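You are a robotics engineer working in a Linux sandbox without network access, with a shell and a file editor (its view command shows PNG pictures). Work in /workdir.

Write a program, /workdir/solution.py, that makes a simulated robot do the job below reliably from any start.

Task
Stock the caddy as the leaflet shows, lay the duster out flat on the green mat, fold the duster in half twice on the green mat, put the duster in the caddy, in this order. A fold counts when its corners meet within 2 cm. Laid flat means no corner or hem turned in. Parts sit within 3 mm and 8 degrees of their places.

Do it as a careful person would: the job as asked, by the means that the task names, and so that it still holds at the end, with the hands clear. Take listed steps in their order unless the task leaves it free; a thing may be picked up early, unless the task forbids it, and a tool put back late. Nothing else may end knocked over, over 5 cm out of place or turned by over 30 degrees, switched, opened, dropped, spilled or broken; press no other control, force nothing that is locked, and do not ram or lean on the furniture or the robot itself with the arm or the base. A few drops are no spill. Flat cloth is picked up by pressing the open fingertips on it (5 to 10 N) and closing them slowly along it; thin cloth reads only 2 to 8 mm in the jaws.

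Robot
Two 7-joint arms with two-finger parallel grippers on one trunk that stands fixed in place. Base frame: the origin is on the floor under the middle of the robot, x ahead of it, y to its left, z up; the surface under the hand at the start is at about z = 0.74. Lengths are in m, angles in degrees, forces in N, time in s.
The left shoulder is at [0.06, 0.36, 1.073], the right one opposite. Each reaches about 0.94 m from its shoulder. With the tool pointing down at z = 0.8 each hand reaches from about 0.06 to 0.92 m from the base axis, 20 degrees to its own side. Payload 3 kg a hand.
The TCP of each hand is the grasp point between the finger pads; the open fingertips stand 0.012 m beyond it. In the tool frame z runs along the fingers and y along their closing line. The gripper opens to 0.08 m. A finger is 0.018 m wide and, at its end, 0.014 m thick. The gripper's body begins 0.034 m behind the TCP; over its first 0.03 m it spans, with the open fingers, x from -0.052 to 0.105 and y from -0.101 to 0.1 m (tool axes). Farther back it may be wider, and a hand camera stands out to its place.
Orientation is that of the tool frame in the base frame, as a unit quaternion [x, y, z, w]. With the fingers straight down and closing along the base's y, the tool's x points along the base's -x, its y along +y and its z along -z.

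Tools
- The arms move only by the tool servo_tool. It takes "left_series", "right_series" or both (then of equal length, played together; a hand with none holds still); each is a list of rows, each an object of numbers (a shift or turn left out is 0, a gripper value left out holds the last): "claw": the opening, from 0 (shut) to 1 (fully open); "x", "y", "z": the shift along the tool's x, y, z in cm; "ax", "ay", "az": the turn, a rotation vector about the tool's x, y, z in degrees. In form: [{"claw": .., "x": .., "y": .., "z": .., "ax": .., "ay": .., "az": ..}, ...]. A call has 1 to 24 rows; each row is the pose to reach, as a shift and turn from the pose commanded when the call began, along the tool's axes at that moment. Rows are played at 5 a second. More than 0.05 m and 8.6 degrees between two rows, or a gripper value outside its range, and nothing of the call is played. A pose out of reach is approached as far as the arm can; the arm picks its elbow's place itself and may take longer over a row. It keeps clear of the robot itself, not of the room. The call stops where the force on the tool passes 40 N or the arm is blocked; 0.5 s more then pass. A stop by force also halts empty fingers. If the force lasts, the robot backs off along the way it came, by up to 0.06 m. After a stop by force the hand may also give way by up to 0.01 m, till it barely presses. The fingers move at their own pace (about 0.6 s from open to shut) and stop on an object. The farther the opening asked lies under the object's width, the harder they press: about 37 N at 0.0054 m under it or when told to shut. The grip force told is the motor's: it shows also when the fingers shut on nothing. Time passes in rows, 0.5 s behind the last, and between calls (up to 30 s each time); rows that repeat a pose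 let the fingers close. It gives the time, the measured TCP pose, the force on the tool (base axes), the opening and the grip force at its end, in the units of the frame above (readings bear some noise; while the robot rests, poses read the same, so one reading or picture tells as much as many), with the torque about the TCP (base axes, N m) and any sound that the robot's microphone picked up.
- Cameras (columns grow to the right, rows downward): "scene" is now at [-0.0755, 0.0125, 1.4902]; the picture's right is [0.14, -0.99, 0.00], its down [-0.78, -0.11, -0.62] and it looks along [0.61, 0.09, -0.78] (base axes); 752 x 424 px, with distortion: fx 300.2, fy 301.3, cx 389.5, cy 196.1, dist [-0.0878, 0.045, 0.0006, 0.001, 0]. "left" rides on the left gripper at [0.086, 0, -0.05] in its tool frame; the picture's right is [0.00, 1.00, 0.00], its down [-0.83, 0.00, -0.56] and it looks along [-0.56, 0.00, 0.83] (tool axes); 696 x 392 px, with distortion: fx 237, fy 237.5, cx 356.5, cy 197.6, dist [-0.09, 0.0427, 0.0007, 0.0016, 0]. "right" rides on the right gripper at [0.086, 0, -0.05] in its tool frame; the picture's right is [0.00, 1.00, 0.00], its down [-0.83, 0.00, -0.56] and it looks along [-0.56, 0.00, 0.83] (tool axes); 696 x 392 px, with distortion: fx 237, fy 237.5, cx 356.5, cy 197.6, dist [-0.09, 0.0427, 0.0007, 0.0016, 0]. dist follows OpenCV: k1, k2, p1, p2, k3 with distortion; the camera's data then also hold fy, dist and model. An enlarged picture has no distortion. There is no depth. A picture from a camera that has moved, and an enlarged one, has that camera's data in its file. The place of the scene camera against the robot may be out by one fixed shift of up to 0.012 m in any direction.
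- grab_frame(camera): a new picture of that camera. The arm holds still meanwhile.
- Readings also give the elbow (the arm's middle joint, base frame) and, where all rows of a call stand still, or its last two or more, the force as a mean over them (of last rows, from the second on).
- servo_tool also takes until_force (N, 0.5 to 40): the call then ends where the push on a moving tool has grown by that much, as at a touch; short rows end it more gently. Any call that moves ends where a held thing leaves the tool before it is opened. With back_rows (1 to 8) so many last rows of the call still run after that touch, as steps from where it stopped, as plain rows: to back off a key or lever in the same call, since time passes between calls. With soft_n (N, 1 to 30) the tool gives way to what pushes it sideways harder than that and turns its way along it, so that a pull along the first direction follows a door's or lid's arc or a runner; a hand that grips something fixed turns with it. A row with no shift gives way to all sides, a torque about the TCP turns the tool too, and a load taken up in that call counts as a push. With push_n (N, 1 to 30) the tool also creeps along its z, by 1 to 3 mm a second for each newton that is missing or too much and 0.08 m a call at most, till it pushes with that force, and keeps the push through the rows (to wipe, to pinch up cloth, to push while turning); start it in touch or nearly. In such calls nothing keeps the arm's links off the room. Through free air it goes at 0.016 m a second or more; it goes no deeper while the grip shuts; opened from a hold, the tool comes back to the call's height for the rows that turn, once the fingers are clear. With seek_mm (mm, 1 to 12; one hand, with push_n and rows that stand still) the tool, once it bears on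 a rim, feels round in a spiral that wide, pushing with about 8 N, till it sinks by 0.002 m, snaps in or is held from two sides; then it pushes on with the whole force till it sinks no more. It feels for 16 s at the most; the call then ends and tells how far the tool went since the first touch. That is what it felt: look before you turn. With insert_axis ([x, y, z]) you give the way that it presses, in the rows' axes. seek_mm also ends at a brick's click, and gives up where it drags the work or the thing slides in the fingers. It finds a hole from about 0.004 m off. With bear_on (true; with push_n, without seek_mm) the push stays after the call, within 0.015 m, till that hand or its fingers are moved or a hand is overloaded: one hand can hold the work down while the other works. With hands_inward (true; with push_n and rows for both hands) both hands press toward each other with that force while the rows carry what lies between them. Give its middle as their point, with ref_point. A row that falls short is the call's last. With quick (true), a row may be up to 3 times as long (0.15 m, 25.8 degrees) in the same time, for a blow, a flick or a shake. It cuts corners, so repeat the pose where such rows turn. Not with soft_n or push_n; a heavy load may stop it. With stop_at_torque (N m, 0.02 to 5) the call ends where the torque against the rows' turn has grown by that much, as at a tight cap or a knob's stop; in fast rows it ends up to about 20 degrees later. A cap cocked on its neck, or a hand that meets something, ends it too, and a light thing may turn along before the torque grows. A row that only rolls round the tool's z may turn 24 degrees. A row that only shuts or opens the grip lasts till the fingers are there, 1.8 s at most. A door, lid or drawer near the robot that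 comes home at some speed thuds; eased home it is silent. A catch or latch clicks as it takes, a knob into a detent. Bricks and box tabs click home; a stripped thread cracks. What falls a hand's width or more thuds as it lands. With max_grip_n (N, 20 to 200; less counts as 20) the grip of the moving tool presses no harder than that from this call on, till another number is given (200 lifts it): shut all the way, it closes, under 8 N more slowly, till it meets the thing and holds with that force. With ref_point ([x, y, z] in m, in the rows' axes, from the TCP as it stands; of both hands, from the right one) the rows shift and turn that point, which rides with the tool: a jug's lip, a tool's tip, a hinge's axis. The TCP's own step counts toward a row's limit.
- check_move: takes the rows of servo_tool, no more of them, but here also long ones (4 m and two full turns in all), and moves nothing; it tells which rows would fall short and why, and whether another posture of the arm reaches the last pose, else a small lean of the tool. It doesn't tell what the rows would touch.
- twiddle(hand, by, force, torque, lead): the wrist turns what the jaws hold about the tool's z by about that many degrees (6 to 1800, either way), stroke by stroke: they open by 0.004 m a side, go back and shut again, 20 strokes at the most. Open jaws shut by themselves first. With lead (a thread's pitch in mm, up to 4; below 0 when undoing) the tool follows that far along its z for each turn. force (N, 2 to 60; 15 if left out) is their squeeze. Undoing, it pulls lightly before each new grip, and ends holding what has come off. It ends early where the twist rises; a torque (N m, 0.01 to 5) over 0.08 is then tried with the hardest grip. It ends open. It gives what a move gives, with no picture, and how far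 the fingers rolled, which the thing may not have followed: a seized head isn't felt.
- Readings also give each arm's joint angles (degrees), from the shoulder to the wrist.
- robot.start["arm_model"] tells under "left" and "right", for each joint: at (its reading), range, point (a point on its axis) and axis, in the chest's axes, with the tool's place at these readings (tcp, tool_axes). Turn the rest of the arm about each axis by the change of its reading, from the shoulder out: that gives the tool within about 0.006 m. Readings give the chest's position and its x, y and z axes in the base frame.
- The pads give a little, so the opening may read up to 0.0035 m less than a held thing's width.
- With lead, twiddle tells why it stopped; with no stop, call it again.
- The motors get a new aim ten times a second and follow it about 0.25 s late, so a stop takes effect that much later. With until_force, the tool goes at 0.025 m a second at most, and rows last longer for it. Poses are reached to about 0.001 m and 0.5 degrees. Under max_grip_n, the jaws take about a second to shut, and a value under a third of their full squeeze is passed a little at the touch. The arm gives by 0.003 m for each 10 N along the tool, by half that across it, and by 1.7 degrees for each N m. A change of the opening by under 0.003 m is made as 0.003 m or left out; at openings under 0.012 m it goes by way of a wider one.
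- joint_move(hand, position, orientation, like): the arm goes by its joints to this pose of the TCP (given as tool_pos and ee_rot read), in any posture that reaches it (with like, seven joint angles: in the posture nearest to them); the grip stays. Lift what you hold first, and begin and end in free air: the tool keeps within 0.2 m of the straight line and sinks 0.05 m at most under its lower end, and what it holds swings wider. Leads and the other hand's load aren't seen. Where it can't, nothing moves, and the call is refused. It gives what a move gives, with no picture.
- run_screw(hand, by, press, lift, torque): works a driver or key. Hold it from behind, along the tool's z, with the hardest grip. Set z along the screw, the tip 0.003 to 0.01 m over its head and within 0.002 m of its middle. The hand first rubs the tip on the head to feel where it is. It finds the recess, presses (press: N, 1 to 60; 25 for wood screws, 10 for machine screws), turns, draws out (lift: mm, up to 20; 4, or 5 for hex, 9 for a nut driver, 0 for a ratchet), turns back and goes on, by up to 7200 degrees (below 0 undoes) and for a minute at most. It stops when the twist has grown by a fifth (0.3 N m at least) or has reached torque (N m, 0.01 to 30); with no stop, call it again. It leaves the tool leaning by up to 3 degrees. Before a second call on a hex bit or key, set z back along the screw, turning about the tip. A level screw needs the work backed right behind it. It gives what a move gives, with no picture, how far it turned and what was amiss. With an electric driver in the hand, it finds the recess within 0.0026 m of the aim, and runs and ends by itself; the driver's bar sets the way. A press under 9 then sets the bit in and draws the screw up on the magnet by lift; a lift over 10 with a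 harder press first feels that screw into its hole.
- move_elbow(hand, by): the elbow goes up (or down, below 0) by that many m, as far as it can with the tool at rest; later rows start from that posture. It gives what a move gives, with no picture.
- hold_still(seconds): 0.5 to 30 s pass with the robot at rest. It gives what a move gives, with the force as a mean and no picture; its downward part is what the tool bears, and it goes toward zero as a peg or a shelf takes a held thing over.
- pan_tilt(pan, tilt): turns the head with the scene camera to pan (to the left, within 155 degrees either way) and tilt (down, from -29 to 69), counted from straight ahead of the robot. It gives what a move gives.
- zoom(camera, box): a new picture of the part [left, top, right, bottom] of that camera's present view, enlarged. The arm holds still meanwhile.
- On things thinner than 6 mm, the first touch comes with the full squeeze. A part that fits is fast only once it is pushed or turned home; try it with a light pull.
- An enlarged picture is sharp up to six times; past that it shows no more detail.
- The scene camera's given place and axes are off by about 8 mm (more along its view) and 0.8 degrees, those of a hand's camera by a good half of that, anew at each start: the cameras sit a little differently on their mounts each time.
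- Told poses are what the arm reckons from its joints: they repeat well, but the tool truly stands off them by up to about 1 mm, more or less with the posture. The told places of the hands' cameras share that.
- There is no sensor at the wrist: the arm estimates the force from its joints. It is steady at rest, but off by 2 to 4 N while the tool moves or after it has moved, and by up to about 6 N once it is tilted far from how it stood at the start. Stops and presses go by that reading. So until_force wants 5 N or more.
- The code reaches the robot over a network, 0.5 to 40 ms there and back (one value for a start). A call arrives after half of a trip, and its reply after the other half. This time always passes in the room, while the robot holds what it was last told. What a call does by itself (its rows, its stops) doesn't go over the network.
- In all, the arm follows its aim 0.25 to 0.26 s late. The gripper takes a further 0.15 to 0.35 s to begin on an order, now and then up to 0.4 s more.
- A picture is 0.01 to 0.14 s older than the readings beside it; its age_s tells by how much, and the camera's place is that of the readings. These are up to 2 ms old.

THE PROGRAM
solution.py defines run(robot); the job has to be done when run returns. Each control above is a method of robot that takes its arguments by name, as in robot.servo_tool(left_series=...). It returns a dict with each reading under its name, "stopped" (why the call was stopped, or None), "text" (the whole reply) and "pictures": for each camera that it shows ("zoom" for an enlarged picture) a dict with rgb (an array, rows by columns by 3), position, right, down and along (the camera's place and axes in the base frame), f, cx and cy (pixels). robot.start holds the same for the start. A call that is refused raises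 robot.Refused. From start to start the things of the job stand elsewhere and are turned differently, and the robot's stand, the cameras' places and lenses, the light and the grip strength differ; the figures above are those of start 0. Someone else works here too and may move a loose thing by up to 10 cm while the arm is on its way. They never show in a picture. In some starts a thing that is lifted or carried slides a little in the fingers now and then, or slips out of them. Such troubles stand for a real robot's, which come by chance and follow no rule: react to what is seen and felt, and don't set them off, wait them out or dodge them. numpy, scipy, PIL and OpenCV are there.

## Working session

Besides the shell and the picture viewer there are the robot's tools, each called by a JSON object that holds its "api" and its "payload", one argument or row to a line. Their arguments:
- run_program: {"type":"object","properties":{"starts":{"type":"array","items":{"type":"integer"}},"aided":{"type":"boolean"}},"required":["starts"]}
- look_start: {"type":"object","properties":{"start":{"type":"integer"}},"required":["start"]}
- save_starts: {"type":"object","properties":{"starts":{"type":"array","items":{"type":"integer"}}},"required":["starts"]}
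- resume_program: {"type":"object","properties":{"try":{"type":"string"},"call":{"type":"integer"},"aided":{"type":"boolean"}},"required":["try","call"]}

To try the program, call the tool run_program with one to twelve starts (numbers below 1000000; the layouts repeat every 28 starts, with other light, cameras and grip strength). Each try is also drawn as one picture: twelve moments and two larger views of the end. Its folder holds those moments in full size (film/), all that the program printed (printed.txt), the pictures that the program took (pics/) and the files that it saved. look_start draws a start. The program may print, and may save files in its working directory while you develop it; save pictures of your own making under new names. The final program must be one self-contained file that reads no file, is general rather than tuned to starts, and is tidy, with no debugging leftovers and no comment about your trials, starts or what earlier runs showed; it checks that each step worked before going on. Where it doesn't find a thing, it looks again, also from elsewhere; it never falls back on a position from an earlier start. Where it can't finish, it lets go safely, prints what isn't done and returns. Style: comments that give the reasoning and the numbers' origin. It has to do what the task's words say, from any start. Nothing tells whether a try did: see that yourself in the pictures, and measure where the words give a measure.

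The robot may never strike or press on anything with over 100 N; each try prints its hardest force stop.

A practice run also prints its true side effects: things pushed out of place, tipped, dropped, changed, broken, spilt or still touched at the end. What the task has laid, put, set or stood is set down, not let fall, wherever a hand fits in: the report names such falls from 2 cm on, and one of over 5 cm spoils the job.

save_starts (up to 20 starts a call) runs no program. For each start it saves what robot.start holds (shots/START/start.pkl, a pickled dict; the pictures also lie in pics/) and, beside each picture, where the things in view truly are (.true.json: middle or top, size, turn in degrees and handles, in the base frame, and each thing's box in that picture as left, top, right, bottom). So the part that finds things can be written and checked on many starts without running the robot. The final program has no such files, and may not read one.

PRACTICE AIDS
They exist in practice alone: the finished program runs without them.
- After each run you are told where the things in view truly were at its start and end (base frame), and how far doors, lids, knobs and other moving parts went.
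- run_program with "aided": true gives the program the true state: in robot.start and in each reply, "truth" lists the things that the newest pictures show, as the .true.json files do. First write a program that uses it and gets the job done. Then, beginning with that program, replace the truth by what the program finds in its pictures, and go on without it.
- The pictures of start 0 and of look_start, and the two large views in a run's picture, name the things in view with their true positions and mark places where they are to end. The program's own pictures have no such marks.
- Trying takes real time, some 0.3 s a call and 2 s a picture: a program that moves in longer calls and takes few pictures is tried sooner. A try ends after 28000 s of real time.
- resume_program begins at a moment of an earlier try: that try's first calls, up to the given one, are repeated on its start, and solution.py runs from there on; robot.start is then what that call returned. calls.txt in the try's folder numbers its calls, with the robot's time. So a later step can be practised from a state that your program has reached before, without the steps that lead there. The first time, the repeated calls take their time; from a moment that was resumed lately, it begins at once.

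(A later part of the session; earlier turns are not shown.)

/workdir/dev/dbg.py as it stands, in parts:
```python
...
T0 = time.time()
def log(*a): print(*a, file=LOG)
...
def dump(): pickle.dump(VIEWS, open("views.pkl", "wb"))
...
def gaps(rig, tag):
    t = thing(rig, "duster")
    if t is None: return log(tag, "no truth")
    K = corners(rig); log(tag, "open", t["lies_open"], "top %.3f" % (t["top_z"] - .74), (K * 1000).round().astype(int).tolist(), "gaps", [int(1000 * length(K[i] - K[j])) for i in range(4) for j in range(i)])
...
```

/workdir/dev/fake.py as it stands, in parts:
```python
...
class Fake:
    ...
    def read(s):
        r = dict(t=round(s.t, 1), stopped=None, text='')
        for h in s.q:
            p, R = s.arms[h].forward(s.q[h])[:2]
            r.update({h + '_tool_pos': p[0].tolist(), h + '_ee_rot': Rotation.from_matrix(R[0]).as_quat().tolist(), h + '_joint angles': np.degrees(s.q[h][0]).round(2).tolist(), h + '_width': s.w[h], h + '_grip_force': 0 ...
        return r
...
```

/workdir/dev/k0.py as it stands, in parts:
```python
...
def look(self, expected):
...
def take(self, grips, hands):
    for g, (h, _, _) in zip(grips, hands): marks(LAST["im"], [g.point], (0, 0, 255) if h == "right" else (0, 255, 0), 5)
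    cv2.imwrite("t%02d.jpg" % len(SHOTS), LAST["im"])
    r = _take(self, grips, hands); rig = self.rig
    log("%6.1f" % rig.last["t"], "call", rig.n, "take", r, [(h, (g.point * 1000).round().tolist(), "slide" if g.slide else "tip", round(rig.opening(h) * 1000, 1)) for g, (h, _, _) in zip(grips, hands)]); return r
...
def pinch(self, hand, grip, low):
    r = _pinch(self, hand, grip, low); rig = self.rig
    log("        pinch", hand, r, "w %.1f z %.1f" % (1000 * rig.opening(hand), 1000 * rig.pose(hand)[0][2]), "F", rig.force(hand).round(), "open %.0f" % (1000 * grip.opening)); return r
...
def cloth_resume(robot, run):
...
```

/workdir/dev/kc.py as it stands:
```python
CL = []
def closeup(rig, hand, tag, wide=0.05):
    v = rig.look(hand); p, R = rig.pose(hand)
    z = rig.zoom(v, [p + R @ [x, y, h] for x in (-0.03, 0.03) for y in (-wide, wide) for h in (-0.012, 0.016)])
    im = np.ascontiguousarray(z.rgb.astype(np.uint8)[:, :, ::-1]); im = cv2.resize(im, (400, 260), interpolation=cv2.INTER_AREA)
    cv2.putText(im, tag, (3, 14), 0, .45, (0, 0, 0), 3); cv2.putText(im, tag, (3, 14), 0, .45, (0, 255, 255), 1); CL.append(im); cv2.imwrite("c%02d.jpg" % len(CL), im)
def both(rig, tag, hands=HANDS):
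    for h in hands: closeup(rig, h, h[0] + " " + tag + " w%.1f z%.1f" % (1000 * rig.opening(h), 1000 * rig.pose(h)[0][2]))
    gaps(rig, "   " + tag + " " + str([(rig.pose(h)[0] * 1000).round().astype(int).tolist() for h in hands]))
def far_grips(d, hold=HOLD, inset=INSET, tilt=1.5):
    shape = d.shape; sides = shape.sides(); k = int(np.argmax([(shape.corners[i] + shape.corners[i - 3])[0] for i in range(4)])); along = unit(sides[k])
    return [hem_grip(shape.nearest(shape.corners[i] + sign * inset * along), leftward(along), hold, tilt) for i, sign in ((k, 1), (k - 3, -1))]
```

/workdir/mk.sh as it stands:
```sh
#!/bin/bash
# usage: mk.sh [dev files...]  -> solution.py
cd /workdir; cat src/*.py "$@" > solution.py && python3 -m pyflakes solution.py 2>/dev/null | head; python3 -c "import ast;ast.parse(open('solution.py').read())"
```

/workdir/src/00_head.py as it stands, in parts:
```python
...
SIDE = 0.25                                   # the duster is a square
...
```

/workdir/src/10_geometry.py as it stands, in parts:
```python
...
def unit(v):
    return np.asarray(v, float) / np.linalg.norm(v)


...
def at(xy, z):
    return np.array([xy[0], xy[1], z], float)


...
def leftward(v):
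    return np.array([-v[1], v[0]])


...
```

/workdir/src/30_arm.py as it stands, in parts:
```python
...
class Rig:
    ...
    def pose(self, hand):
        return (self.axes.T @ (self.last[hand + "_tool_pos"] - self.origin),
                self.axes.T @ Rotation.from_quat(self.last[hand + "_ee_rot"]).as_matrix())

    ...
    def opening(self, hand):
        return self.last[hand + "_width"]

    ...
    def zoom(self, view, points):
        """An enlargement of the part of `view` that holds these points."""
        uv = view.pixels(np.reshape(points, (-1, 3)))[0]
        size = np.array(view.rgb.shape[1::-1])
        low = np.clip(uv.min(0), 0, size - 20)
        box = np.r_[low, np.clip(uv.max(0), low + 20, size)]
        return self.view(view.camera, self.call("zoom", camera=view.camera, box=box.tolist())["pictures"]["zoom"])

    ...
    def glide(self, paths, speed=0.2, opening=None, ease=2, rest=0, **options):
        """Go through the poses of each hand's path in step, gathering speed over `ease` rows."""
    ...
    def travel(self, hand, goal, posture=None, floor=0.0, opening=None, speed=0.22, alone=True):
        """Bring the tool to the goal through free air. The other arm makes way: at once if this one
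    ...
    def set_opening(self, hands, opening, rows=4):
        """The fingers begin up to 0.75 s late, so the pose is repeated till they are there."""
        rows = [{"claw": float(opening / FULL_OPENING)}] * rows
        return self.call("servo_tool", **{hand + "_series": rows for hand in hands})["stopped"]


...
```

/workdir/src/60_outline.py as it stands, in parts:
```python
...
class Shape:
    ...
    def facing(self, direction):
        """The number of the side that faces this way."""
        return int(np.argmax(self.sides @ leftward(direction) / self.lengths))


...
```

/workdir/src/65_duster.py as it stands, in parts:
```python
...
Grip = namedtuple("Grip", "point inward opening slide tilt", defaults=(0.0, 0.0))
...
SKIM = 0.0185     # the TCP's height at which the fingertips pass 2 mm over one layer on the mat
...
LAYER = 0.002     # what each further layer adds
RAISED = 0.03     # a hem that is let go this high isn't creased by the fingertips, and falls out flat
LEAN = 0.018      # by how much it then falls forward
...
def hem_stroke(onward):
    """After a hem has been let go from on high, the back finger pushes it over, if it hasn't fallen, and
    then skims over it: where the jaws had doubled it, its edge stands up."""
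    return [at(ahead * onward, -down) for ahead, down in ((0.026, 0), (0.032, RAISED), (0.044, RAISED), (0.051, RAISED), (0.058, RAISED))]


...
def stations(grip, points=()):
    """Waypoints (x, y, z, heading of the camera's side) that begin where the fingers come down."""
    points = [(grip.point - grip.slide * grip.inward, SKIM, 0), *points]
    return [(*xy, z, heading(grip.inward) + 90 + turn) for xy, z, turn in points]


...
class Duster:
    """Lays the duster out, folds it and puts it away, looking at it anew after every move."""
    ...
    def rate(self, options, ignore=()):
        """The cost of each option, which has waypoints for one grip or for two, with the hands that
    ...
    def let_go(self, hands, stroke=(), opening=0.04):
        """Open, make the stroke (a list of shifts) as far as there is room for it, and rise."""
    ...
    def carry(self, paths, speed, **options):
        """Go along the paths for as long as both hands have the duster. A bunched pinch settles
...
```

View /workdir/view/m.png

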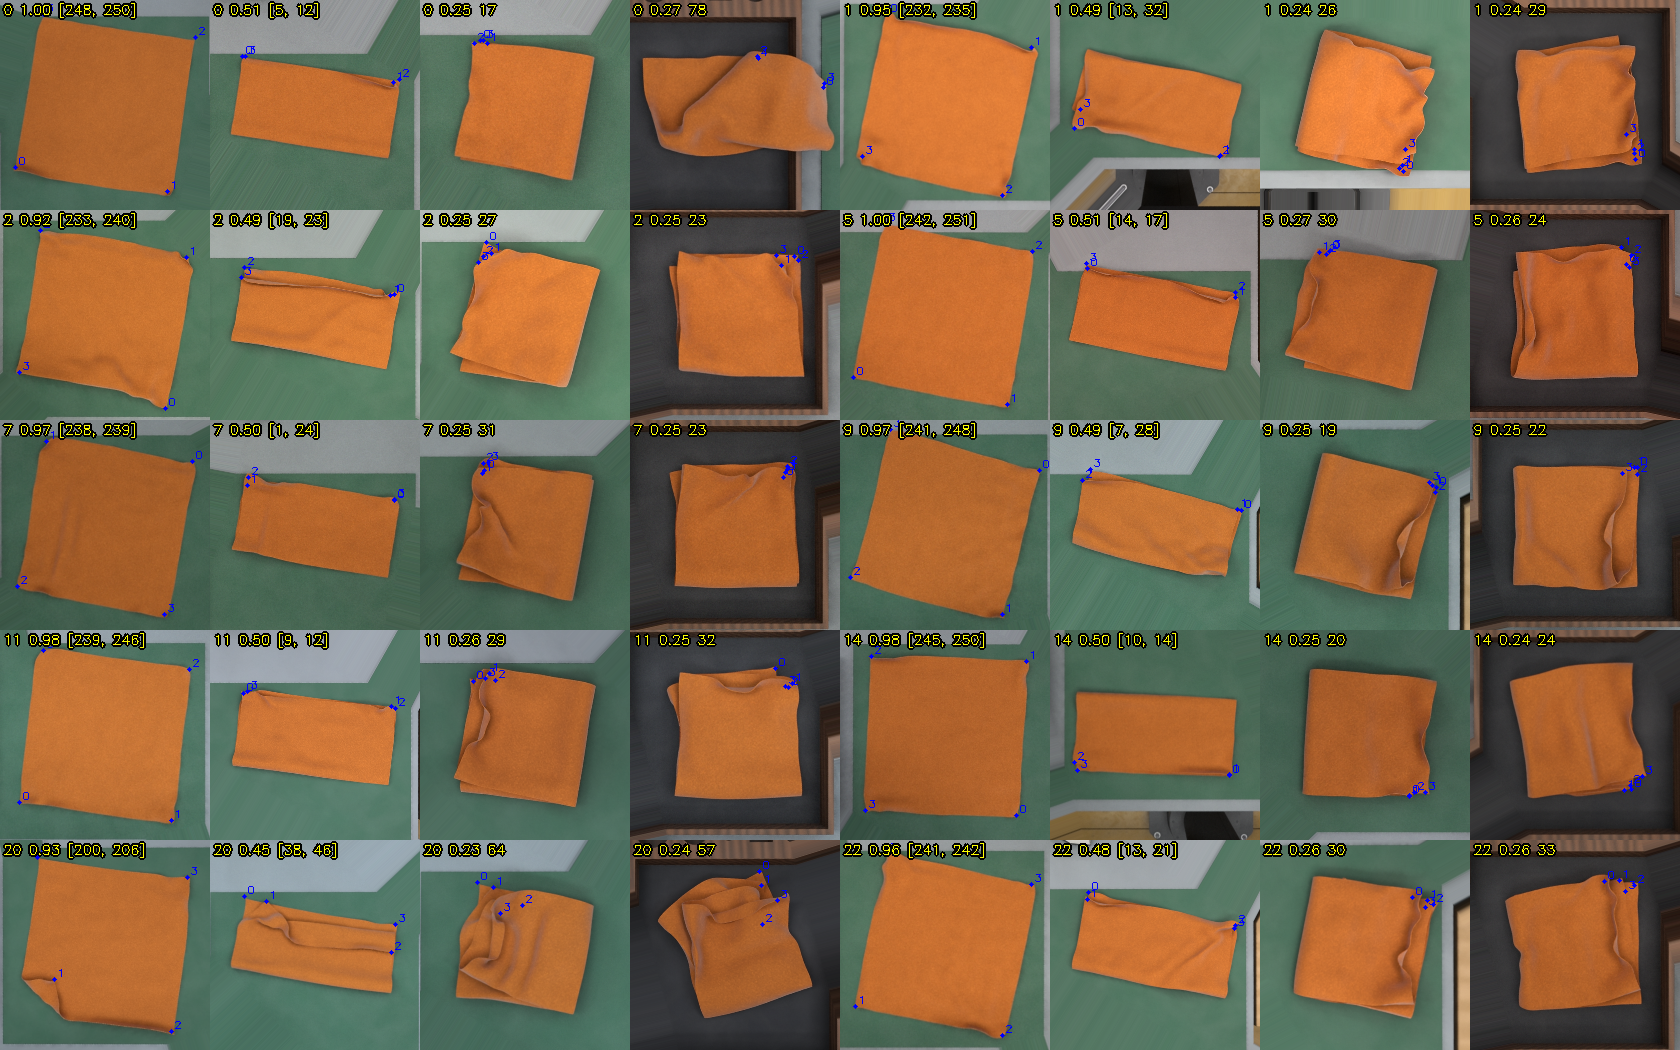

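```bash
cd /workdir && cat dev/k10.py; sed -n '/^FOLD2/,$p' runs/057_start0/log.txt | cut -c1-220; ls runs/057_start0 | head -40; cat dev/cm.py
```

```text
import os
def variant():
    for i in range(1000):
        try: os.mkdir("/workdir/ctr/%d" % i); return i
        except FileExistsError: pass
def far_k(d): return int(np.argmax(d.shape.middles[:, 0]))
def release(d, paths, onward, hold, h, opening, low, lean):
    rig = d.rig; hand = list(paths)[0]
    closeup(rig, hand, "end", 0.07); gaps(rig, "        held"); rig.set_opening(list(paths), opening); closeup(rig, hand, "open", 0.07); gaps(rig, "        open")
    ends = {k: p[-1] for k, p in paths.items()}; o = at(onward, 0)
    rig.glide({k: [(p + (opening / 2 + 0.02) * o, R)] for k, (p, R) in ends.items()}, 0.06, ease=1); closeup(rig, hand, "pushed", 0.07); gaps(rig, "        push")
    rig.glide({k: [(p + (opening / 2 + 0.02) * o + 0.1 * UP, R)] for k, (p, R) in ends.items()}, 0.15)
def test_lay(d, h=0.02, hold=0.026, opening=0.04, lean=0.6, e1=0.064, drag=0.04, pull=0.004):
    """far hem -> laid towards -x: dragged while high, slack at the end"""
    rig = d.rig; grips = d.hem_grips(far_k(d), hold); inward = grips[0].inward
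    hang = SIDE - hold; goal = np.array([0.005 - SIDE / 2 + hold, 0.012]); span = length(grips[0].point - grips[1].point) + pull
    turn = wrap(180 - heading(inward)); sides_ = [np.sign(g.point[1] - d.shape.middle[1]) for g in grips]
    prof = [(hang + drag, 0.15), (hang + drag, 0.29), (hang + drag, hang + 0.03), (hang + drag - 0.03, hang), (e1, 0.135), (e1 * 0.55, 0.07), (lean * h, SKIM + h)]
    option = [stations(g, [(goal + [b, s * span / 2], z, turn) for b, z in prof]) for g, s in zip(grips, sides_)]
    cost, picks = d.rate([option]); hands = picks[0]; log("cost", cost)
    if not d.take(grips, hands): return d.look([0, 0])
    paths = {k: p for k, p, _ in hands}; closeup(rig, hands[0][0], "pinched", 0.07); gaps(rig, "        pinched")
    d.carry({k: p[1:3] for k, p in paths.items()}, 0.15, ease=4, rest=4); d.carry({k: p[3:] for k, p in paths.items()}, 0.11, ease=3)
    release(d, paths, np.array([-1., 0]), hold, h, opening, SKIM, lean); d.look([0, 0])
def test_fold(d, h=0.02, hold=0.026, opening=0.04, lean=0.6, pull=0.003, top=0.085):
    rig, shape, k = d.rig, d.shape, far_k(d); along = -unit(shape.sides[k - 2]); onward = leftward(along)
    grips, middle = d.hem_grips(k, hold), shape.middles[k - 2] - (hold + lean * h) * onward; half = (length(grips[1].point - grips[0].point) + pull) / 2
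    arch = [(0.06, 0.035), (0.3, top - 0.01), (0.5, top), (0.75, top - 0.012), (0.95, SKIM + LAYER + 0.012 + h), (1, SKIM + LAYER + h)]
    cost, _, hands = d.plan_fold([([(g, middle + s * half * along) for g, s in zip(grips, (-1, 1))], None, 0)], arch)
    if not d.take(grips, hands): return d.look([0, 0])
    paths = {k: p for k, p, _ in hands}; closeup(rig, hands[0][0], "pinched", 0.07); gaps(rig, "        pinched")
    d.carry({k: p[1:] for k, p in paths.items()}, 0.1, ease=4)
    release(d, paths, onward, hold, h, opening, SKIM + LAYER, lean); d.look([0, 0]); d.folds = [onward]
def run(robot):
    try:
        V = variant(); line = open("/workdir/dev/variants.txt").read().split("\n")[V]; log("VARIANT", V, line); print("variant", V)
        rig, s = cloth_resume(robot, line.split("|")[0]); d = Duster(rig, s); d.look([0, 0.0])
        exec(line.split("|")[1])
    except Unfinished as e: log("UNFINISHED", e); print(e)
    finally: dump(); log("real %.0f" % (time.time() - T0))
def scoop(d, k, share, prof, opening=0.05, speed=0.03):
    """outer pad face follows prof: (mm inward from the edge, mm up)"""
    rig, shape = d.rig, d.shape; inward = leftward(unit(shape.sides[k])); edge = shape.nearest(shape.corners[k] + share * shape.sides[k])
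    tcp = lambda u, w: (edge + (u / 1000 + opening / 2) * inward, 0.0142 + w / 1000)
    pts = [tcp(-7, 60), tcp(-7, 0)] + [tcp(*a) for a in prof]
    cost, picks = d.rate([[[(*xy, z, heading(inward) + 90) for xy, z in pts]]]); (hand, path, q), = picks[0]
    path = [(p + 0.001 * UP, spin(-1.5, at(leftward(inward), 0)) @ R) for p, R in path]
    rig.travel(hand, path[0], q, opening=opening); rig.glide({hand: [(path[1][0] + 0.012 * UP, path[1][1])]}, 0.1); rig.glide({hand: [path[1]]}, 0.02, ease=1)
    top = 2 + int(np.argmax([w for _, w in prof]))
    rig.glide({hand: path[2:top + 1]}, speed, ease=1); closeup(rig, hand, "top %s" % prof[:top - 1], 0.05)
    rig.glide({hand: path[top + 1:]}, speed, ease=1); closeup(rig, hand, "down", 0.05)
    p, R = path[-1]; rig.play({hand: [(p - at((opening - o) / 2 * inward, 0) * 0.5, R, o) for o in (0.04, 0.03, 0.02, 0.01, 0.005, 0, 0, 0, 0, 0)]}); closeup(rig, hand, "shut %.1f" % (1000 * rig.opening(hand)), 0.05)
    rig.set_opening([hand], 0.04); rig.glide({hand: [(rig.pose(hand)[0] + 0.03 * UP, R)]}, 0.1); closeup(rig, hand, "left", 0.05); rig.glide({hand: [(rig.pose(hand)[0] + 0.07 * UP, R)]}, 0.1)
FOLD2 203 [0.1622 0.9868]
        pinch left True w 5.6 z 15.9 F [-1.  0.  3.] open 34
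 474.7 call 213 take True [('left', [47.0, 66.0], 'slide', 5.6)]
        pinched open 0.26 top 0.023 [[155, 105, 6], [154, 98, 16], [162, 99, 20], [155, 101, 3]] gaps [12, 16, 9, 5, 13, 18]
   call 216 servo_tool | stopped in row 4 (left hand): the held thing left the tool; the commanded pose is now the measured one [('left', [40.0, 67.0, 31.0], [-0.0, -0.0, -1.0])]
        let go  [('left', 1.7, [-16.0, 349.0, 28.0])]
 490.5 call 224 LOOK area 0.295 mid [ -1. 259.] sides [ 99. 187. 109. 180.] short [ 1. 13.  7. 11.] real 771
        truth open 0.27 top 0.043 [[15, 168, 3], [46, 236, 13], [48, 238, 13], [20, 167, 4]] gaps [75, 78, 2, 5, 74, 76]
STOWED 224
real 771
c01.jpg
c02.jpg
c03.jpg
c04.jpg
c05.jpg
c06.jpg
c07.jpg
c08.jpg
c09.jpg
c10.jpg
c11.jpg
calls.txt
film
film.png
log.txt
pics
printed.txt
setup.pkl
solution.py
t01.jpg
t02.jpg
t03.jpg
t04.jpg
t05.jpg
t06.jpg
t07.jpg
t08.jpg
t09.jpg
t10.jpg
views.pkl
import sys,glob,cv2,numpy as np
fs=sorted(glob.glob('/workdir/runs/%s/c[0-9][0-9].jpg'%sys.argv[1])); c=int(sys.argv[2]); 
if len(sys.argv)>3: fs=eval('fs['+sys.argv[3]+']')
ims=[cv2.imread(f) for f in fs]
while len(ims)%c: ims.append(0*ims[0])
cv2.imwrite('/workdir/view/m.png',np.vstack([np.hstack(ims[i:i+c]) for i in range(0,len(ims),c)]))
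```

```bash
cd /workdir && cat > dev/k11.py <<'E'
import os
def variant():
    for i in range(1000):
        try: os.mkdir("/workdir/ctr/%d" % i); return i
        except FileExistsError: pass
def side_view(rig, hand, tag):
    v = rig.look("scene"); p = np.mean([rig.pose(h)[0] for h in hand], 0)
    z = rig.zoom(v, [at(p, 0) + [x, y, h] for x in (-0.1, 0.1) for y in (-0.15, 0.15) for h in (0, p[2] + 0.02)])
    im = np.ascontiguousarray(z.rgb.astype(np.uint8)[:, :, ::-1]); im = cv2.resize(im, (400, 260), interpolation=cv2.INTER_AREA)
    cv2.putText(im, tag, (3, 14), 0, .45, (0, 0, 0), 3); cv2.putText(im, tag, (3, 14), 0, .45, (0, 255, 255), 1); CL.append(im); cv2.imwrite("c%02d.jpg" % len(CL), im)
def hang(d, k=None, opening=0.044, insets=(0.0234, -0.0234), sign=1, prof=None, shift=0.0, layers=1, stroke=True, pull=0.002):
    """ridge pinch on the line between the middles of sides k and k+2"""
    rig, shape = d.rig, d.shape
    if k is None: k = shape.facing([0, 1])
    a, b = shape.middles[k], shape.middles[k - 2]; line = unit(b - a); onward = sign * leftward(line)
    points = [(a + i * line if i > 0 else b + i * line) + shift * onward for i in insets]
    grips = [Grip(p, onward, opening) for p in points]
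    reach = SIDE / 4 - opening / 2
    prof = prof or [(reach, 0.05), (0.1, 0.14), (0.15, 0.145), (0.15, 0.135), (0.125, 0.115), (0.05, 0.08), (0.03, 0.06), (LEAN, SKIM + RAISED)]
    mid = np.mean(points, 0)
    option = [stations(g, [(g.point + (reach - before) * onward + (pull / 2 * unit(g.point - mid) if len(points) > 1 else 0), z, 0) for before, z in prof]) for g in grips]
    cost, picks = d.rate([option]); hands = picks[0]; log("cost", cost)
    if not d.take(grips, hands): return d.look([0, 0])
    paths = {h: p for h, p, _ in hands}
    for h in paths: closeup(rig, h, "pinched %.1f" % (1000 * rig.opening(h)), 0.07)
    gaps(rig, "        pinched")
    d.carry({h: p[1:4] for h, p in paths.items()}, 0.1, ease=4, rest=4); side_view(rig, list(paths), "hang"); gaps(rig, "        hang")
    d.carry({h: p[4:] for h, p in paths.items()}, 0.08, ease=3); side_view(rig, list(paths), "end"); gaps(rig, "        end")
    d.let_go(list(paths), hem_stroke(onward) if stroke else []); d.folds.append(onward); d.look([0, 0])
def run(robot):
    try:
        V = variant(); line = open("/workdir/dev/variants.txt").read().split("\n")[V]; log("VARIANT", V, line); print("variant", V)
        rig, s = cloth_resume(robot, line.split("|")[0]); d = Duster(rig, s); d.look([0, 0.0])
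        exec(line.split("|")[1])
    except Unfinished as e: log("UNFINISHED", e); print(e)
    finally: dump(); log("real %.0f" % (time.time() - T0))
E
cat > dev/variants.txt <<'E'
057_start0|hang(d); hang(d, d.shape.facing(d.folds[0]), insets=(0.0625,), sign=-1)
E
rm -rf ctr/*; ./mk.sh dev/dbg.py dev/k0.py dev/kc.py dev/k11.py; sed -n 160,166p runs/057_start0/calls.txt | cut -c1-150
```

```text
160 364.2 s joint_move
161 366.6 s servo_tool
162 366.6 s grab_frame
163 366.7 s zoom
164 369.6 s servo_tool
165 375.0 s servo_tool
166 375.8 s servo_tool
```

{"api": "resume_program", "payload": {
  "try": "057_start0",
  "call": 163,
  "aided": true
}}

```text
start 0: the program ran to its end; ended at 473 s after 61 calls; force stops 0; side effects: none; picture: runs/058_start0/film.png
truly, at the start (base frame, m): graphite tube middle [0.495, 0.454, 0.767], turned -4.0 degrees; brass slide middle [0.368, 0.49, 0.77], turned 4.0 degrees; fret oil bottle middle [0.646, 0.491, 0.777], turned -171.0 degrees; string wax stick middle [0.29, 0.421, 0.774], turned -73.0 degrees; guitar polish bottle middle [0.616, 0.416, 0.785], turned 46.0 degrees; soundhole humidifier middle [0.541, 0.492, 0.777], turned 73.0 degrees; duster middle [0.69, -0.06, 0.756], its own corners [[0.599, -0.012, 0.75], [0.599, -0.071, 0.744], [0.789, -0.057, 0.741], [0.726, 0.032, 0.745]], 31% lying open; green mat top [0.437, 0.017, 0.742], turned 90.0 degrees; caddy top [0.422, 0.323, 0.746], turned 90.0 degrees; burnt valve middle [0.585, -0.322, 0.829], turned -90.0 degrees; thumb nut middle [0.585, -0.36, 0.886], turned -90.0 degrees; retainer bar middle [0.585, -0.36, 0.874], turned -90.0 degrees; pickup cover middle [0.417, 0.668, 0.751], turned -90.0 degrees; amplifier chassis middle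 [0.62, -0.36, 0.815], turned -90.0 degrees; burnt valve middle [0.585, -0.398, 0.829], turned -90.0 degrees; black coil middle [0.389, 0.968, 0.746], turned -90.0 degrees
truly, at the end (base frame, m): graphite tube middle [0.495, 0.454, 0.767], turned -4.0 degrees; brass slide middle [0.368, 0.49, 0.77], turned 4.0 degrees; fret oil bottle middle [0.646, 0.491, 0.777], turned -171.0 degrees; string wax stick middle [0.29, 0.421, 0.774], turned -73.0 degrees; guitar polish bottle middle [0.616, 0.416, 0.785], turned 46.0 degrees; soundhole humidifier middle [0.541, 0.492, 0.777], turned 73.0 degrees; duster middle [0.427, -0.007, 0.756], its own corners [[0.383, 0.002, 0.743], [0.35, -0.028, 0.774], [0.365, -0.1, 0.743], [0.484, 0.03, 0.745]], 29% lying open; green mat top [0.437, 0.017, 0.742], turned 90.0 degrees; caddy top [0.422, 0.323, 0.746], turned 90.0 degrees; small pickup ring middle [0.487, -0.85, 0.757], turned 0.0 degrees; parts board middle [0.567, -0.85, 0.749], turned -90.0 degrees; caddy middle [0.447, 0.323, 0.755], turned -90.0 degrees; scrap tray middle [0.487, -0.635, 0.756], turned -90.0 degrees
variant 0
```

```bash
cd /workdir; cut -c1-200 runs/058_start0/log.txt; python3 dev/zv.py 400 0: 058_start0; cp view/m.png view/a.png; python3 dev/cm.py 058_start0 4; python3 -c "
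import cv2,numpy as np
a=cv2.imread('view/a.png');b=cv2.imread('view/m.png');w=max(a.shape[1],b.shape[1])
cv2.imwrite('view/m.png',np.vstack([np.pad(x,((0,0),(0,w-x.shape[1]),(0,0))) for x in (a,b)]))"
cat > dev/both.sh <<'E'
#!/bin/bash
cd /workdir; python3 dev/zv.py ${3:-400} ${2:-0:} $1; cp view/m.png view/a.png; python3 dev/cm.py $1 4; python3 -c "
import cv2,numpy as np
a=cv2.imread('view/a.png');b=cv2.imread('view/m.png');w=max(a.shape[1],b.shape[1])
cv2.imwrite('view/m.png',np.vstack([np.pad(x,((0,0),(0,w-x.shape[1]),(0,0))) for x in (a,b)]))"
E
chmod +x dev/both.sh
```

```text
VARIANT 0 057_start0|hang(d); hang(d, d.shape.facing(d.folds[0]), insets=(0.0625,), sign=-1)
 368.9 call 4 LOOK area 1.044 mid [12.  1.] sides [257. 251. 257. 258.] short [5. 1. 4. 5.] real 497
        truth open 1.0 top 0.014 [[-87, 146, 13], [-126, -101, 13], [123, -146, 3], [160, 100, 3]] gaps [250, 358, 253, 251, 350, 248]
cost [0.1]
        pinch left True w 2.0 z 15.2 F [-1. -1.  2.] open 44
        pinch right True w 2.0 z 15.8 F [0. 1. 2.] open 44
 401.0 call 18 take True [('left', [27.0, 104.0], 'tip', 2.0), ('right', [-4.0, -102.0], 'tip', 2.0)]
        pinched open 0.86 top 0.020 [[-62, 150, 13], [-108, -96, 13], [105, -143, 3], [136, 111, 3]] gaps [250, 336, 218, 201, 320, 255]
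        hang open 0.1 top 0.145 [[-82, 157, 39], [-125, -88, 18], [-118, -103, 14], [-53, 136, 25]] gaps [249, 263, 17, 38, 235, 247]
        end open 0.43 top 0.050 [[-36, 149, 11], [-84, -98, 14], [-84, -110, 3], [-44, 137, 4]] gaps [251, 263, 16, 16, 238, 250]
        let go span 0.210 [('left', 2.0, [49.0, 102.0, 48.0]), ('right', 2.0, [18.0, -105.0, 49.0])]
 427.9 call 37 LOOK area 0.522 mid [-3.  9.] sides [129. 251. 127. 262.] short [ 5.  0.  0. 11.] real 584
        truth open 0.51 top 0.015 [[-35, 147, 14], [-79, -98, 14], [-82, -110, 3], [-44, 137, 4]] gaps [248, 261, 16, 16, 237, 249]
cost [0.]
        pinch left True w 1.7 z 15.4 F [-0.  0.  3.] open 44
 455.0 call 47 take True [('left', [-2.0, 10.0], 'tip', 1.7)]
        pinched open 0.46 top 0.027 [[-32, 131, 14], [-75, -85, 15], [-81, -110, 3], [-44, 137, 4]] gaps [220, 246, 28, 16, 224, 249]
        hang open 0.19 top 0.143 [[-61, -30, 32], [-71, -106, 19], [-81, -111, 3], [46, 15, 3]] gaps [77, 88, 19, 119, 169, 178]
        end open 0.28 top 0.049 [[-48, -12, 4], [-83, -52, 32], [-72, -115, 3], [49, 14, 5]] gaps [60, 105, 70, 100, 150, 176]
        let go  [('left', 1.7, [2.0, 32.0, 49.0])]
 472.8 call 61 LOOK area 0.301 mid [-17. -27.] sides [107. 127. 150. 187.] short [21. 12. 11. 20.] real 641
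        truth open 0.29 top 0.038 [[-52, -14, 3], [-85, -44, 34], [-70, -116, 3], [49, 14, 5]] gaps [54, 103, 79, 104, 148, 176]
real 641
```

View /workdir/view/m.png

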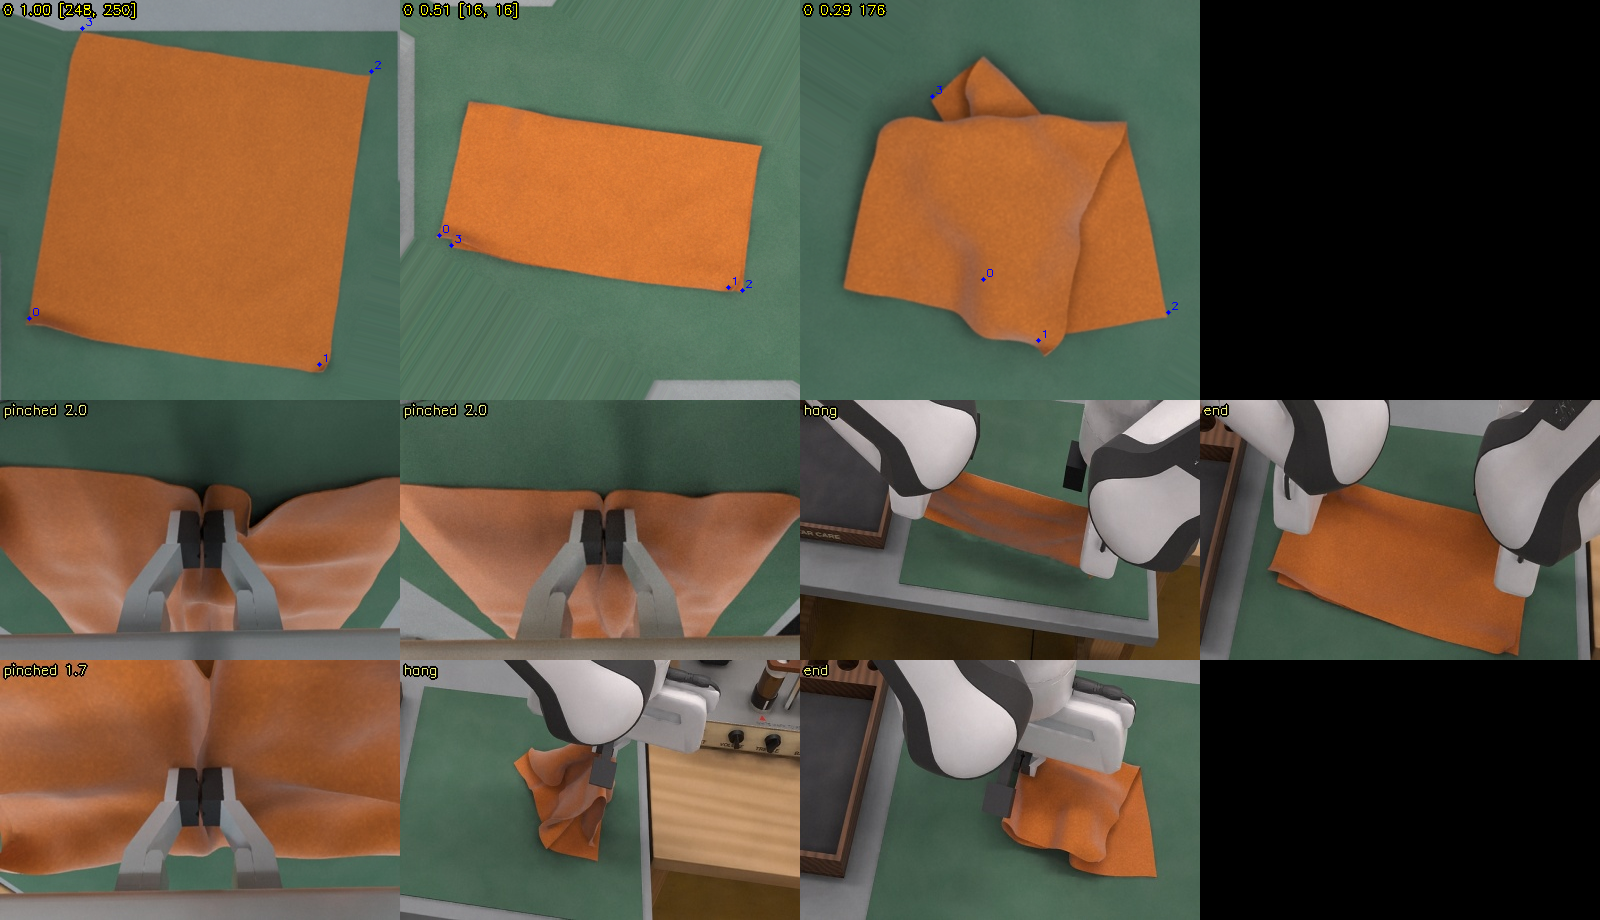

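```bash
cd /workdir && python3 - <<'E'
import glob,cv2,numpy as np
ims=[]
for s in (0,14,9,5,7,11,2,22):
    f=sorted(glob.glob('runs/057_start%d/c[0-9][0-9].jpg'%s))
    for g in f[-4:-1]:
        im=cv2.imread(g); cv2.putText(im,'s%d'%s,(330,20),0,.6,(255,255,255),2); ims.append(cv2.resize(im,(290,190)))
cv2.imwrite('view/m.png',np.vstack([np.hstack(ims[i:i+6]) for i in range(0,len(ims),6)]))
E
for s in 0 14 9 5 7 11 2 22; do echo $s; sed -n '/^FOLD1/,/^FOLD2/p' runs/057_start$s/log.txt | grep -E "pinch|let go" | cut -c1-170; done
```

```text
0
        pinch right True w 3.1 z 16.0 F [-1.  2.  3.] open 42
        pinched open 0.47 top 0.030 [[154, 104, 7], [101, -123, 23], [90, -138, 5], [154, 101, 3]] gaps [233, 251, 26, 4, 231, 248]
        let go  [('right', 3.1, [93.0, 89.0, 22.0])]
14
        pinch right True w 7.8 z 15.4 F [ 2.  3. -0.] open 42
        pinched open 0.46 top 0.036 [[-121, -95, 3], [-120, -94, 12], [-92, 109, 36], [-86, 145, 8]] gaps [9, 208, 206, 242, 241, 45]
        let go  [('right', 2.6, [-62.0, -75.0, 26.0])]
9
        pinch right True w 2.3 z 15.4 F [-1.  2.  4.] open 42
        pinched open 0.46 top 0.029 [[99, -158, 5], [101, -151, 6], [145, 84, 29], [159, 89, 3]] gaps [7, 247, 240, 253, 246, 29]
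        let go  [('right', 2.3, [52.0, -116.0, 22.0])]
5
        pinch right True w 2.4 z 15.8 F [1. 2. 5.] open 42
        pinched open 0.46 top 0.038 [[161, 92, 17], [100, -141, 24], [104, -141, 3], [169, 93, 2]] gaps [240, 240, 21, 17, 244, 242]
        let go  [('right', 2.4, [106.0, 80.0, 22.0])]
7
        pinch right True w 2.6 z 15.5 F [-0.  2.  3.] open 42
        pinched open 0.46 top 0.031 [[92, -135, 15], [140, 100, 3], [151, 96, 23], [103, -130, 24]] gaps [240, 238, 23, 15, 234, 231]
        let go  [('right', 2.6, [93.0, 87.0, 24.0])]
11
        pinch right True w 7.7 z 15.7 F [-2. -3.  6.] open 42
        pinched open 0.46 top 0.029 [[140, 100, 21], [115, -132, 15], [106, -142, 8], [143, 93, 11]] gaps [233, 244, 15, 12, 226, 237]
        let go  [('right', 2.5, [88.0, 81.0, 25.0])]
2
        pinch right True w 2.6 z 15.7 F [-2.  2.  3.] open 42
        pinched open 0.45 top 0.040 [[96, -108, 40], [83, -130, 7], [142, 103, 3], [127, 107, 21]] gaps [41, 218, 240, 217, 241, 23]
        let go  [('right', 2.6, [88.0, 87.0, 24.0])]
22
        pinch right True w 2.2 z 15.1 F [-1.  1.  4.] open 42
        pinched open 0.45 top 0.028 [[139, 84, 6], [134, 73, 28], [98, -153, 22], [95, -151, 8]] gaps [25, 241, 229, 239, 228, 14]
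        let go  [('right', 2.2, [51.0, -120.0, 23.0])]
```

View /workdir/view/m.png

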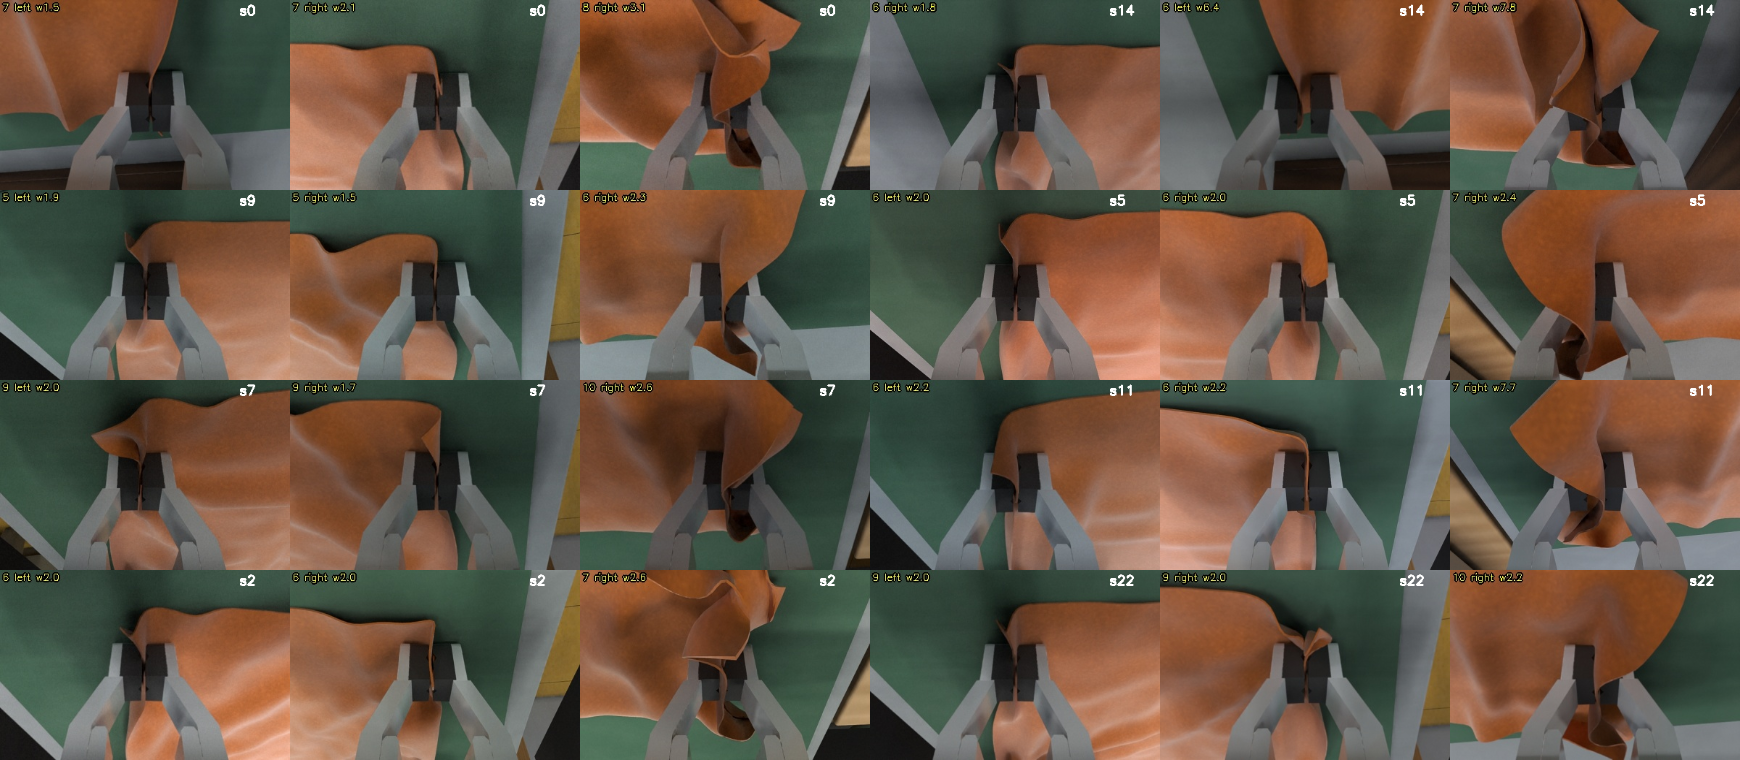

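```bash
cd /workdir && cat >> dev/k11.py <<'E'
def zip2(d, insets=(0.012, 0.04, 0.0625), opening=0.044, sign=-1, prof=None, lift=0.0):
    rig, shape = d.rig, d.shape; k = shape.facing(d.folds[0])
    a, b = shape.middles[k], shape.middles[k - 2]; line = unit(b - a); onward = sign * leftward(line)
    grips = [Grip(a + i * line, onward, opening) for i in insets]; reach = SIDE / 4 - opening / 2
    prof = prof or [(reach, 0.05), (0.1, 0.13), (0.14, 0.135), (0.14, 0.125), (0.12, 0.11), (0.05, 0.075), (0.03, 0.06), (LEAN, SKIM + RAISED)]
    g = grips[-1]; cost, picks = d.rate([[stations(g, [(g.point + (reach - before) * onward, z, 0) for before, z in prof])]]); (h, path, q), = picks[0]; R = path[0][1]
    rig.travel(h, (at(grips[0].point, 0.07), R), q, opening=opening)
    for g in grips:
        rig.glide({h: [(at(g.point, 0.05), R), (at(g.point, SKIM + 0.012), R)]}, 0.1)
        d.pinch(h, g, (at(g.point, SKIM + LAYER), R)); closeup(rig, h, "pinched %.1f" % (1000 * rig.opening(h)), 0.08); gaps(rig, "        pinched")
        if g is not grips[-1]:
            if lift: rig.glide({h: [(at(g.point, lift), R), (at(g.point, SKIM + 0.003), R)]}, 0.08)
            rig.set_opening([h], opening); rig.glide({h: [(at(g.point, 0.05), R)]}, 0.1); closeup(rig, h, "left", 0.08)
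    d.carry({h: path[1:4]}, 0.1, ease=4, rest=4); side_view(rig, [h], "hang"); gaps(rig, "        hang")
    d.carry({h: path[4:]}, 0.08, ease=3); side_view(rig, [h], "end"); gaps(rig, "        end")
    d.let_go([h], hem_stroke(onward)); d.folds.append(onward); d.look([0, 0])
E
cat > dev/variants.txt <<'E'
057_start0|hang(d, sign=-1); zip2(d)
E
rm -rf ctr/*; ./mk.sh dev/dbg.py dev/k0.py dev/kc.py dev/k11.py
```

```text
(no output)
```

{"api": "resume_program", "payload": {
  "try": "057_start0",
  "call": 163,
  "aided": true
}}

```text
start 0: the program ran to its end; ended at 495 s after 76 calls; force stops 0; side effects: none; picture: runs/059_start0/film.png
truly, at the start (base frame, m): graphite tube middle [0.495, 0.454, 0.767], turned -4.0 degrees; brass slide middle [0.368, 0.49, 0.77], turned 4.0 degrees; fret oil bottle middle [0.646, 0.491, 0.777], turned -171.0 degrees; string wax stick middle [0.29, 0.421, 0.774], turned -73.0 degrees; guitar polish bottle middle [0.616, 0.416, 0.785], turned 46.0 degrees; soundhole humidifier middle [0.541, 0.492, 0.777], turned 73.0 degrees; duster middle [0.69, -0.06, 0.756], its own corners [[0.599, -0.012, 0.75], [0.599, -0.071, 0.744], [0.789, -0.057, 0.741], [0.726, 0.032, 0.745]], 31% lying open; green mat top [0.437, 0.017, 0.742], turned 90.0 degrees; caddy top [0.422, 0.323, 0.746], turned 90.0 degrees; burnt valve middle [0.585, -0.322, 0.829], turned -90.0 degrees; thumb nut middle [0.585, -0.36, 0.886], turned -90.0 degrees; retainer bar middle [0.585, -0.36, 0.874], turned -90.0 degrees; pickup cover middle [0.417, 0.668, 0.751], turned -90.0 degrees; amplifier chassis middle [0.62, -0.36, 0.815], turned -90.0 degrees; burnt valve middle [0.585, -0.398, 0.829], turned -90.0 degrees; black coil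 middle [0.389, 0.968, 0.746], turned -90.0 degrees
truly, at the end (base frame, m): graphite tube middle [0.495, 0.454, 0.767], turned -4.0 degrees; brass slide middle [0.368, 0.49, 0.77], turned 4.0 degrees; fret oil bottle middle [0.646, 0.491, 0.777], turned -171.0 degrees; string wax stick middle [0.29, 0.421, 0.774], turned -73.0 degrees; guitar polish bottle middle [0.616, 0.416, 0.785], turned 46.0 degrees; soundhole humidifier middle [0.541, 0.492, 0.777], turned 73.0 degrees; duster middle [0.471, 0.033, 0.754], its own corners [[0.525, 0.128, 0.743], [0.42, -0.036, 0.747], [0.523, 0.059, 0.743], [0.544, 0.061, 0.751]], 26% lying open; green mat top [0.437, 0.017, 0.742], turned 90.0 degrees; caddy top [0.422, 0.323, 0.746], turned 90.0 degrees; small pickup ring middle [0.487, -0.85, 0.757], turned 0.0 degrees; parts board middle [0.567, -0.85, 0.749], turned -90.0 degrees; scrap tray middle [0.487, -0.635, 0.756], turned -90.0 degrees
variant 0
```

```bash
cd /workdir; cut -c1-200 runs/059_start0/log.txt; dev/both.sh 059_start0
```

```text
VARIANT 0 057_start0|hang(d, sign=-1); zip2(d)
 368.9 call 4 LOOK area 1.045 mid [12.  1.] sides [257. 252. 257. 259.] short [5. 1. 4. 5.] real 3
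        truth open 1.0 top 0.014 [[-87, 146, 13], [-126, -101, 13], [123, -146, 3], [160, 100, 3]] gaps [250, 358, 253, 251, 350, 248]
cost [0.1]
        pinch left True w 2.0 z 15.0 F [-7.  4. 21.] open 44
        pinch right True w 2.0 z 15.9 F [-3.  0.  2.] open 44
 405.4 call 18 take True [('left', [27.0, 104.0], 'tip', 2.0), ('right', [-4.0, -102.0], 'tip', 2.0)]
        pinched open 0.88 top 0.018 [[-72, 144, 13], [-109, -104, 13], [105, -146, 3], [142, 106, 3]] gaps [250, 339, 218, 217, 328, 254]
        hang open 0.08 top 0.143 [[131, 112, 19], [84, -130, 18], [92, -139, 13], [143, 105, 16]] gaps [247, 255, 13, 14, 243, 250]
        end open 0.44 top 0.049 [[107, 116, 4], [69, -135, 3], [75, -138, 12], [112, 108, 5]] gaps [254, 257, 11, 9, 247, 249]
        let go span 0.209 [('left', 2.0, [6.0, 108.0, 49.0]), ('right', 2.0, [-26.0, -99.0, 49.0])]
 431.4 call 37 LOOK area 0.528 mid [26. -4.] sides [129. 258. 128. 254.] short [0. 2. 5. 2.] real 84
        truth open 0.51 top 0.013 [[105, 115, 4], [69, -135, 3], [72, -139, 12], [107, 108, 6]] gaps [253, 257, 10, 7, 246, 250]
        pinch left False w 0.0 z 15.8 F [-1. -0.  0.] open 44
        pinched open 0.51 top 0.013 [[105, 115, 4], [69, -135, 3], [72, -139, 12], [107, 108, 6]] gaps [253, 257, 10, 7, 246, 250]
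        pinch left False w 0.0 z 15.8 F [-1. -0.  1.] open 44
        pinched open 0.51 top 0.013 [[105, 115, 4], [69, -135, 3], [72, -139, 12], [107, 108, 6]] gaps [253, 257, 10, 7, 246, 250]
        pinch left True w 2.0 z 16.1 F [-1. -1.  0.] open 44
        pinched open 0.48 top 0.027 [[104, 115, 4], [69, -135, 3], [72, -129, 12], [106, 93, 6]] gaps [253, 247, 11, 22, 231, 225]
        hang open 0.19 top 0.134 [[101, 117, 5], [18, -63, 11], [85, 50, 5], [102, 84, 11]] gaps [199, 69, 131, 33, 170, 39]
        end open 0.25 top 0.048 [[96, 116, 3], [-10, -55, 17], [88, 43, 3], [105, 65, 17]] gaps [201, 73, 139, 52, 166, 31]
        let go  [('left', 2.0, [22.0, -26.0, 48.0])]
 494.9 call 76 LOOK area 0.264 mid [43. 22.] sides [102. 175. 130. 139.] short [ 5.  5. 28.  1.] real 202
        truth open 0.26 top 0.038 [[90, 112, 3], [-15, -52, 7], [88, 43, 3], [109, 44, 11]] gaps [194, 69, 140, 70, 157, 22]
real 202
```

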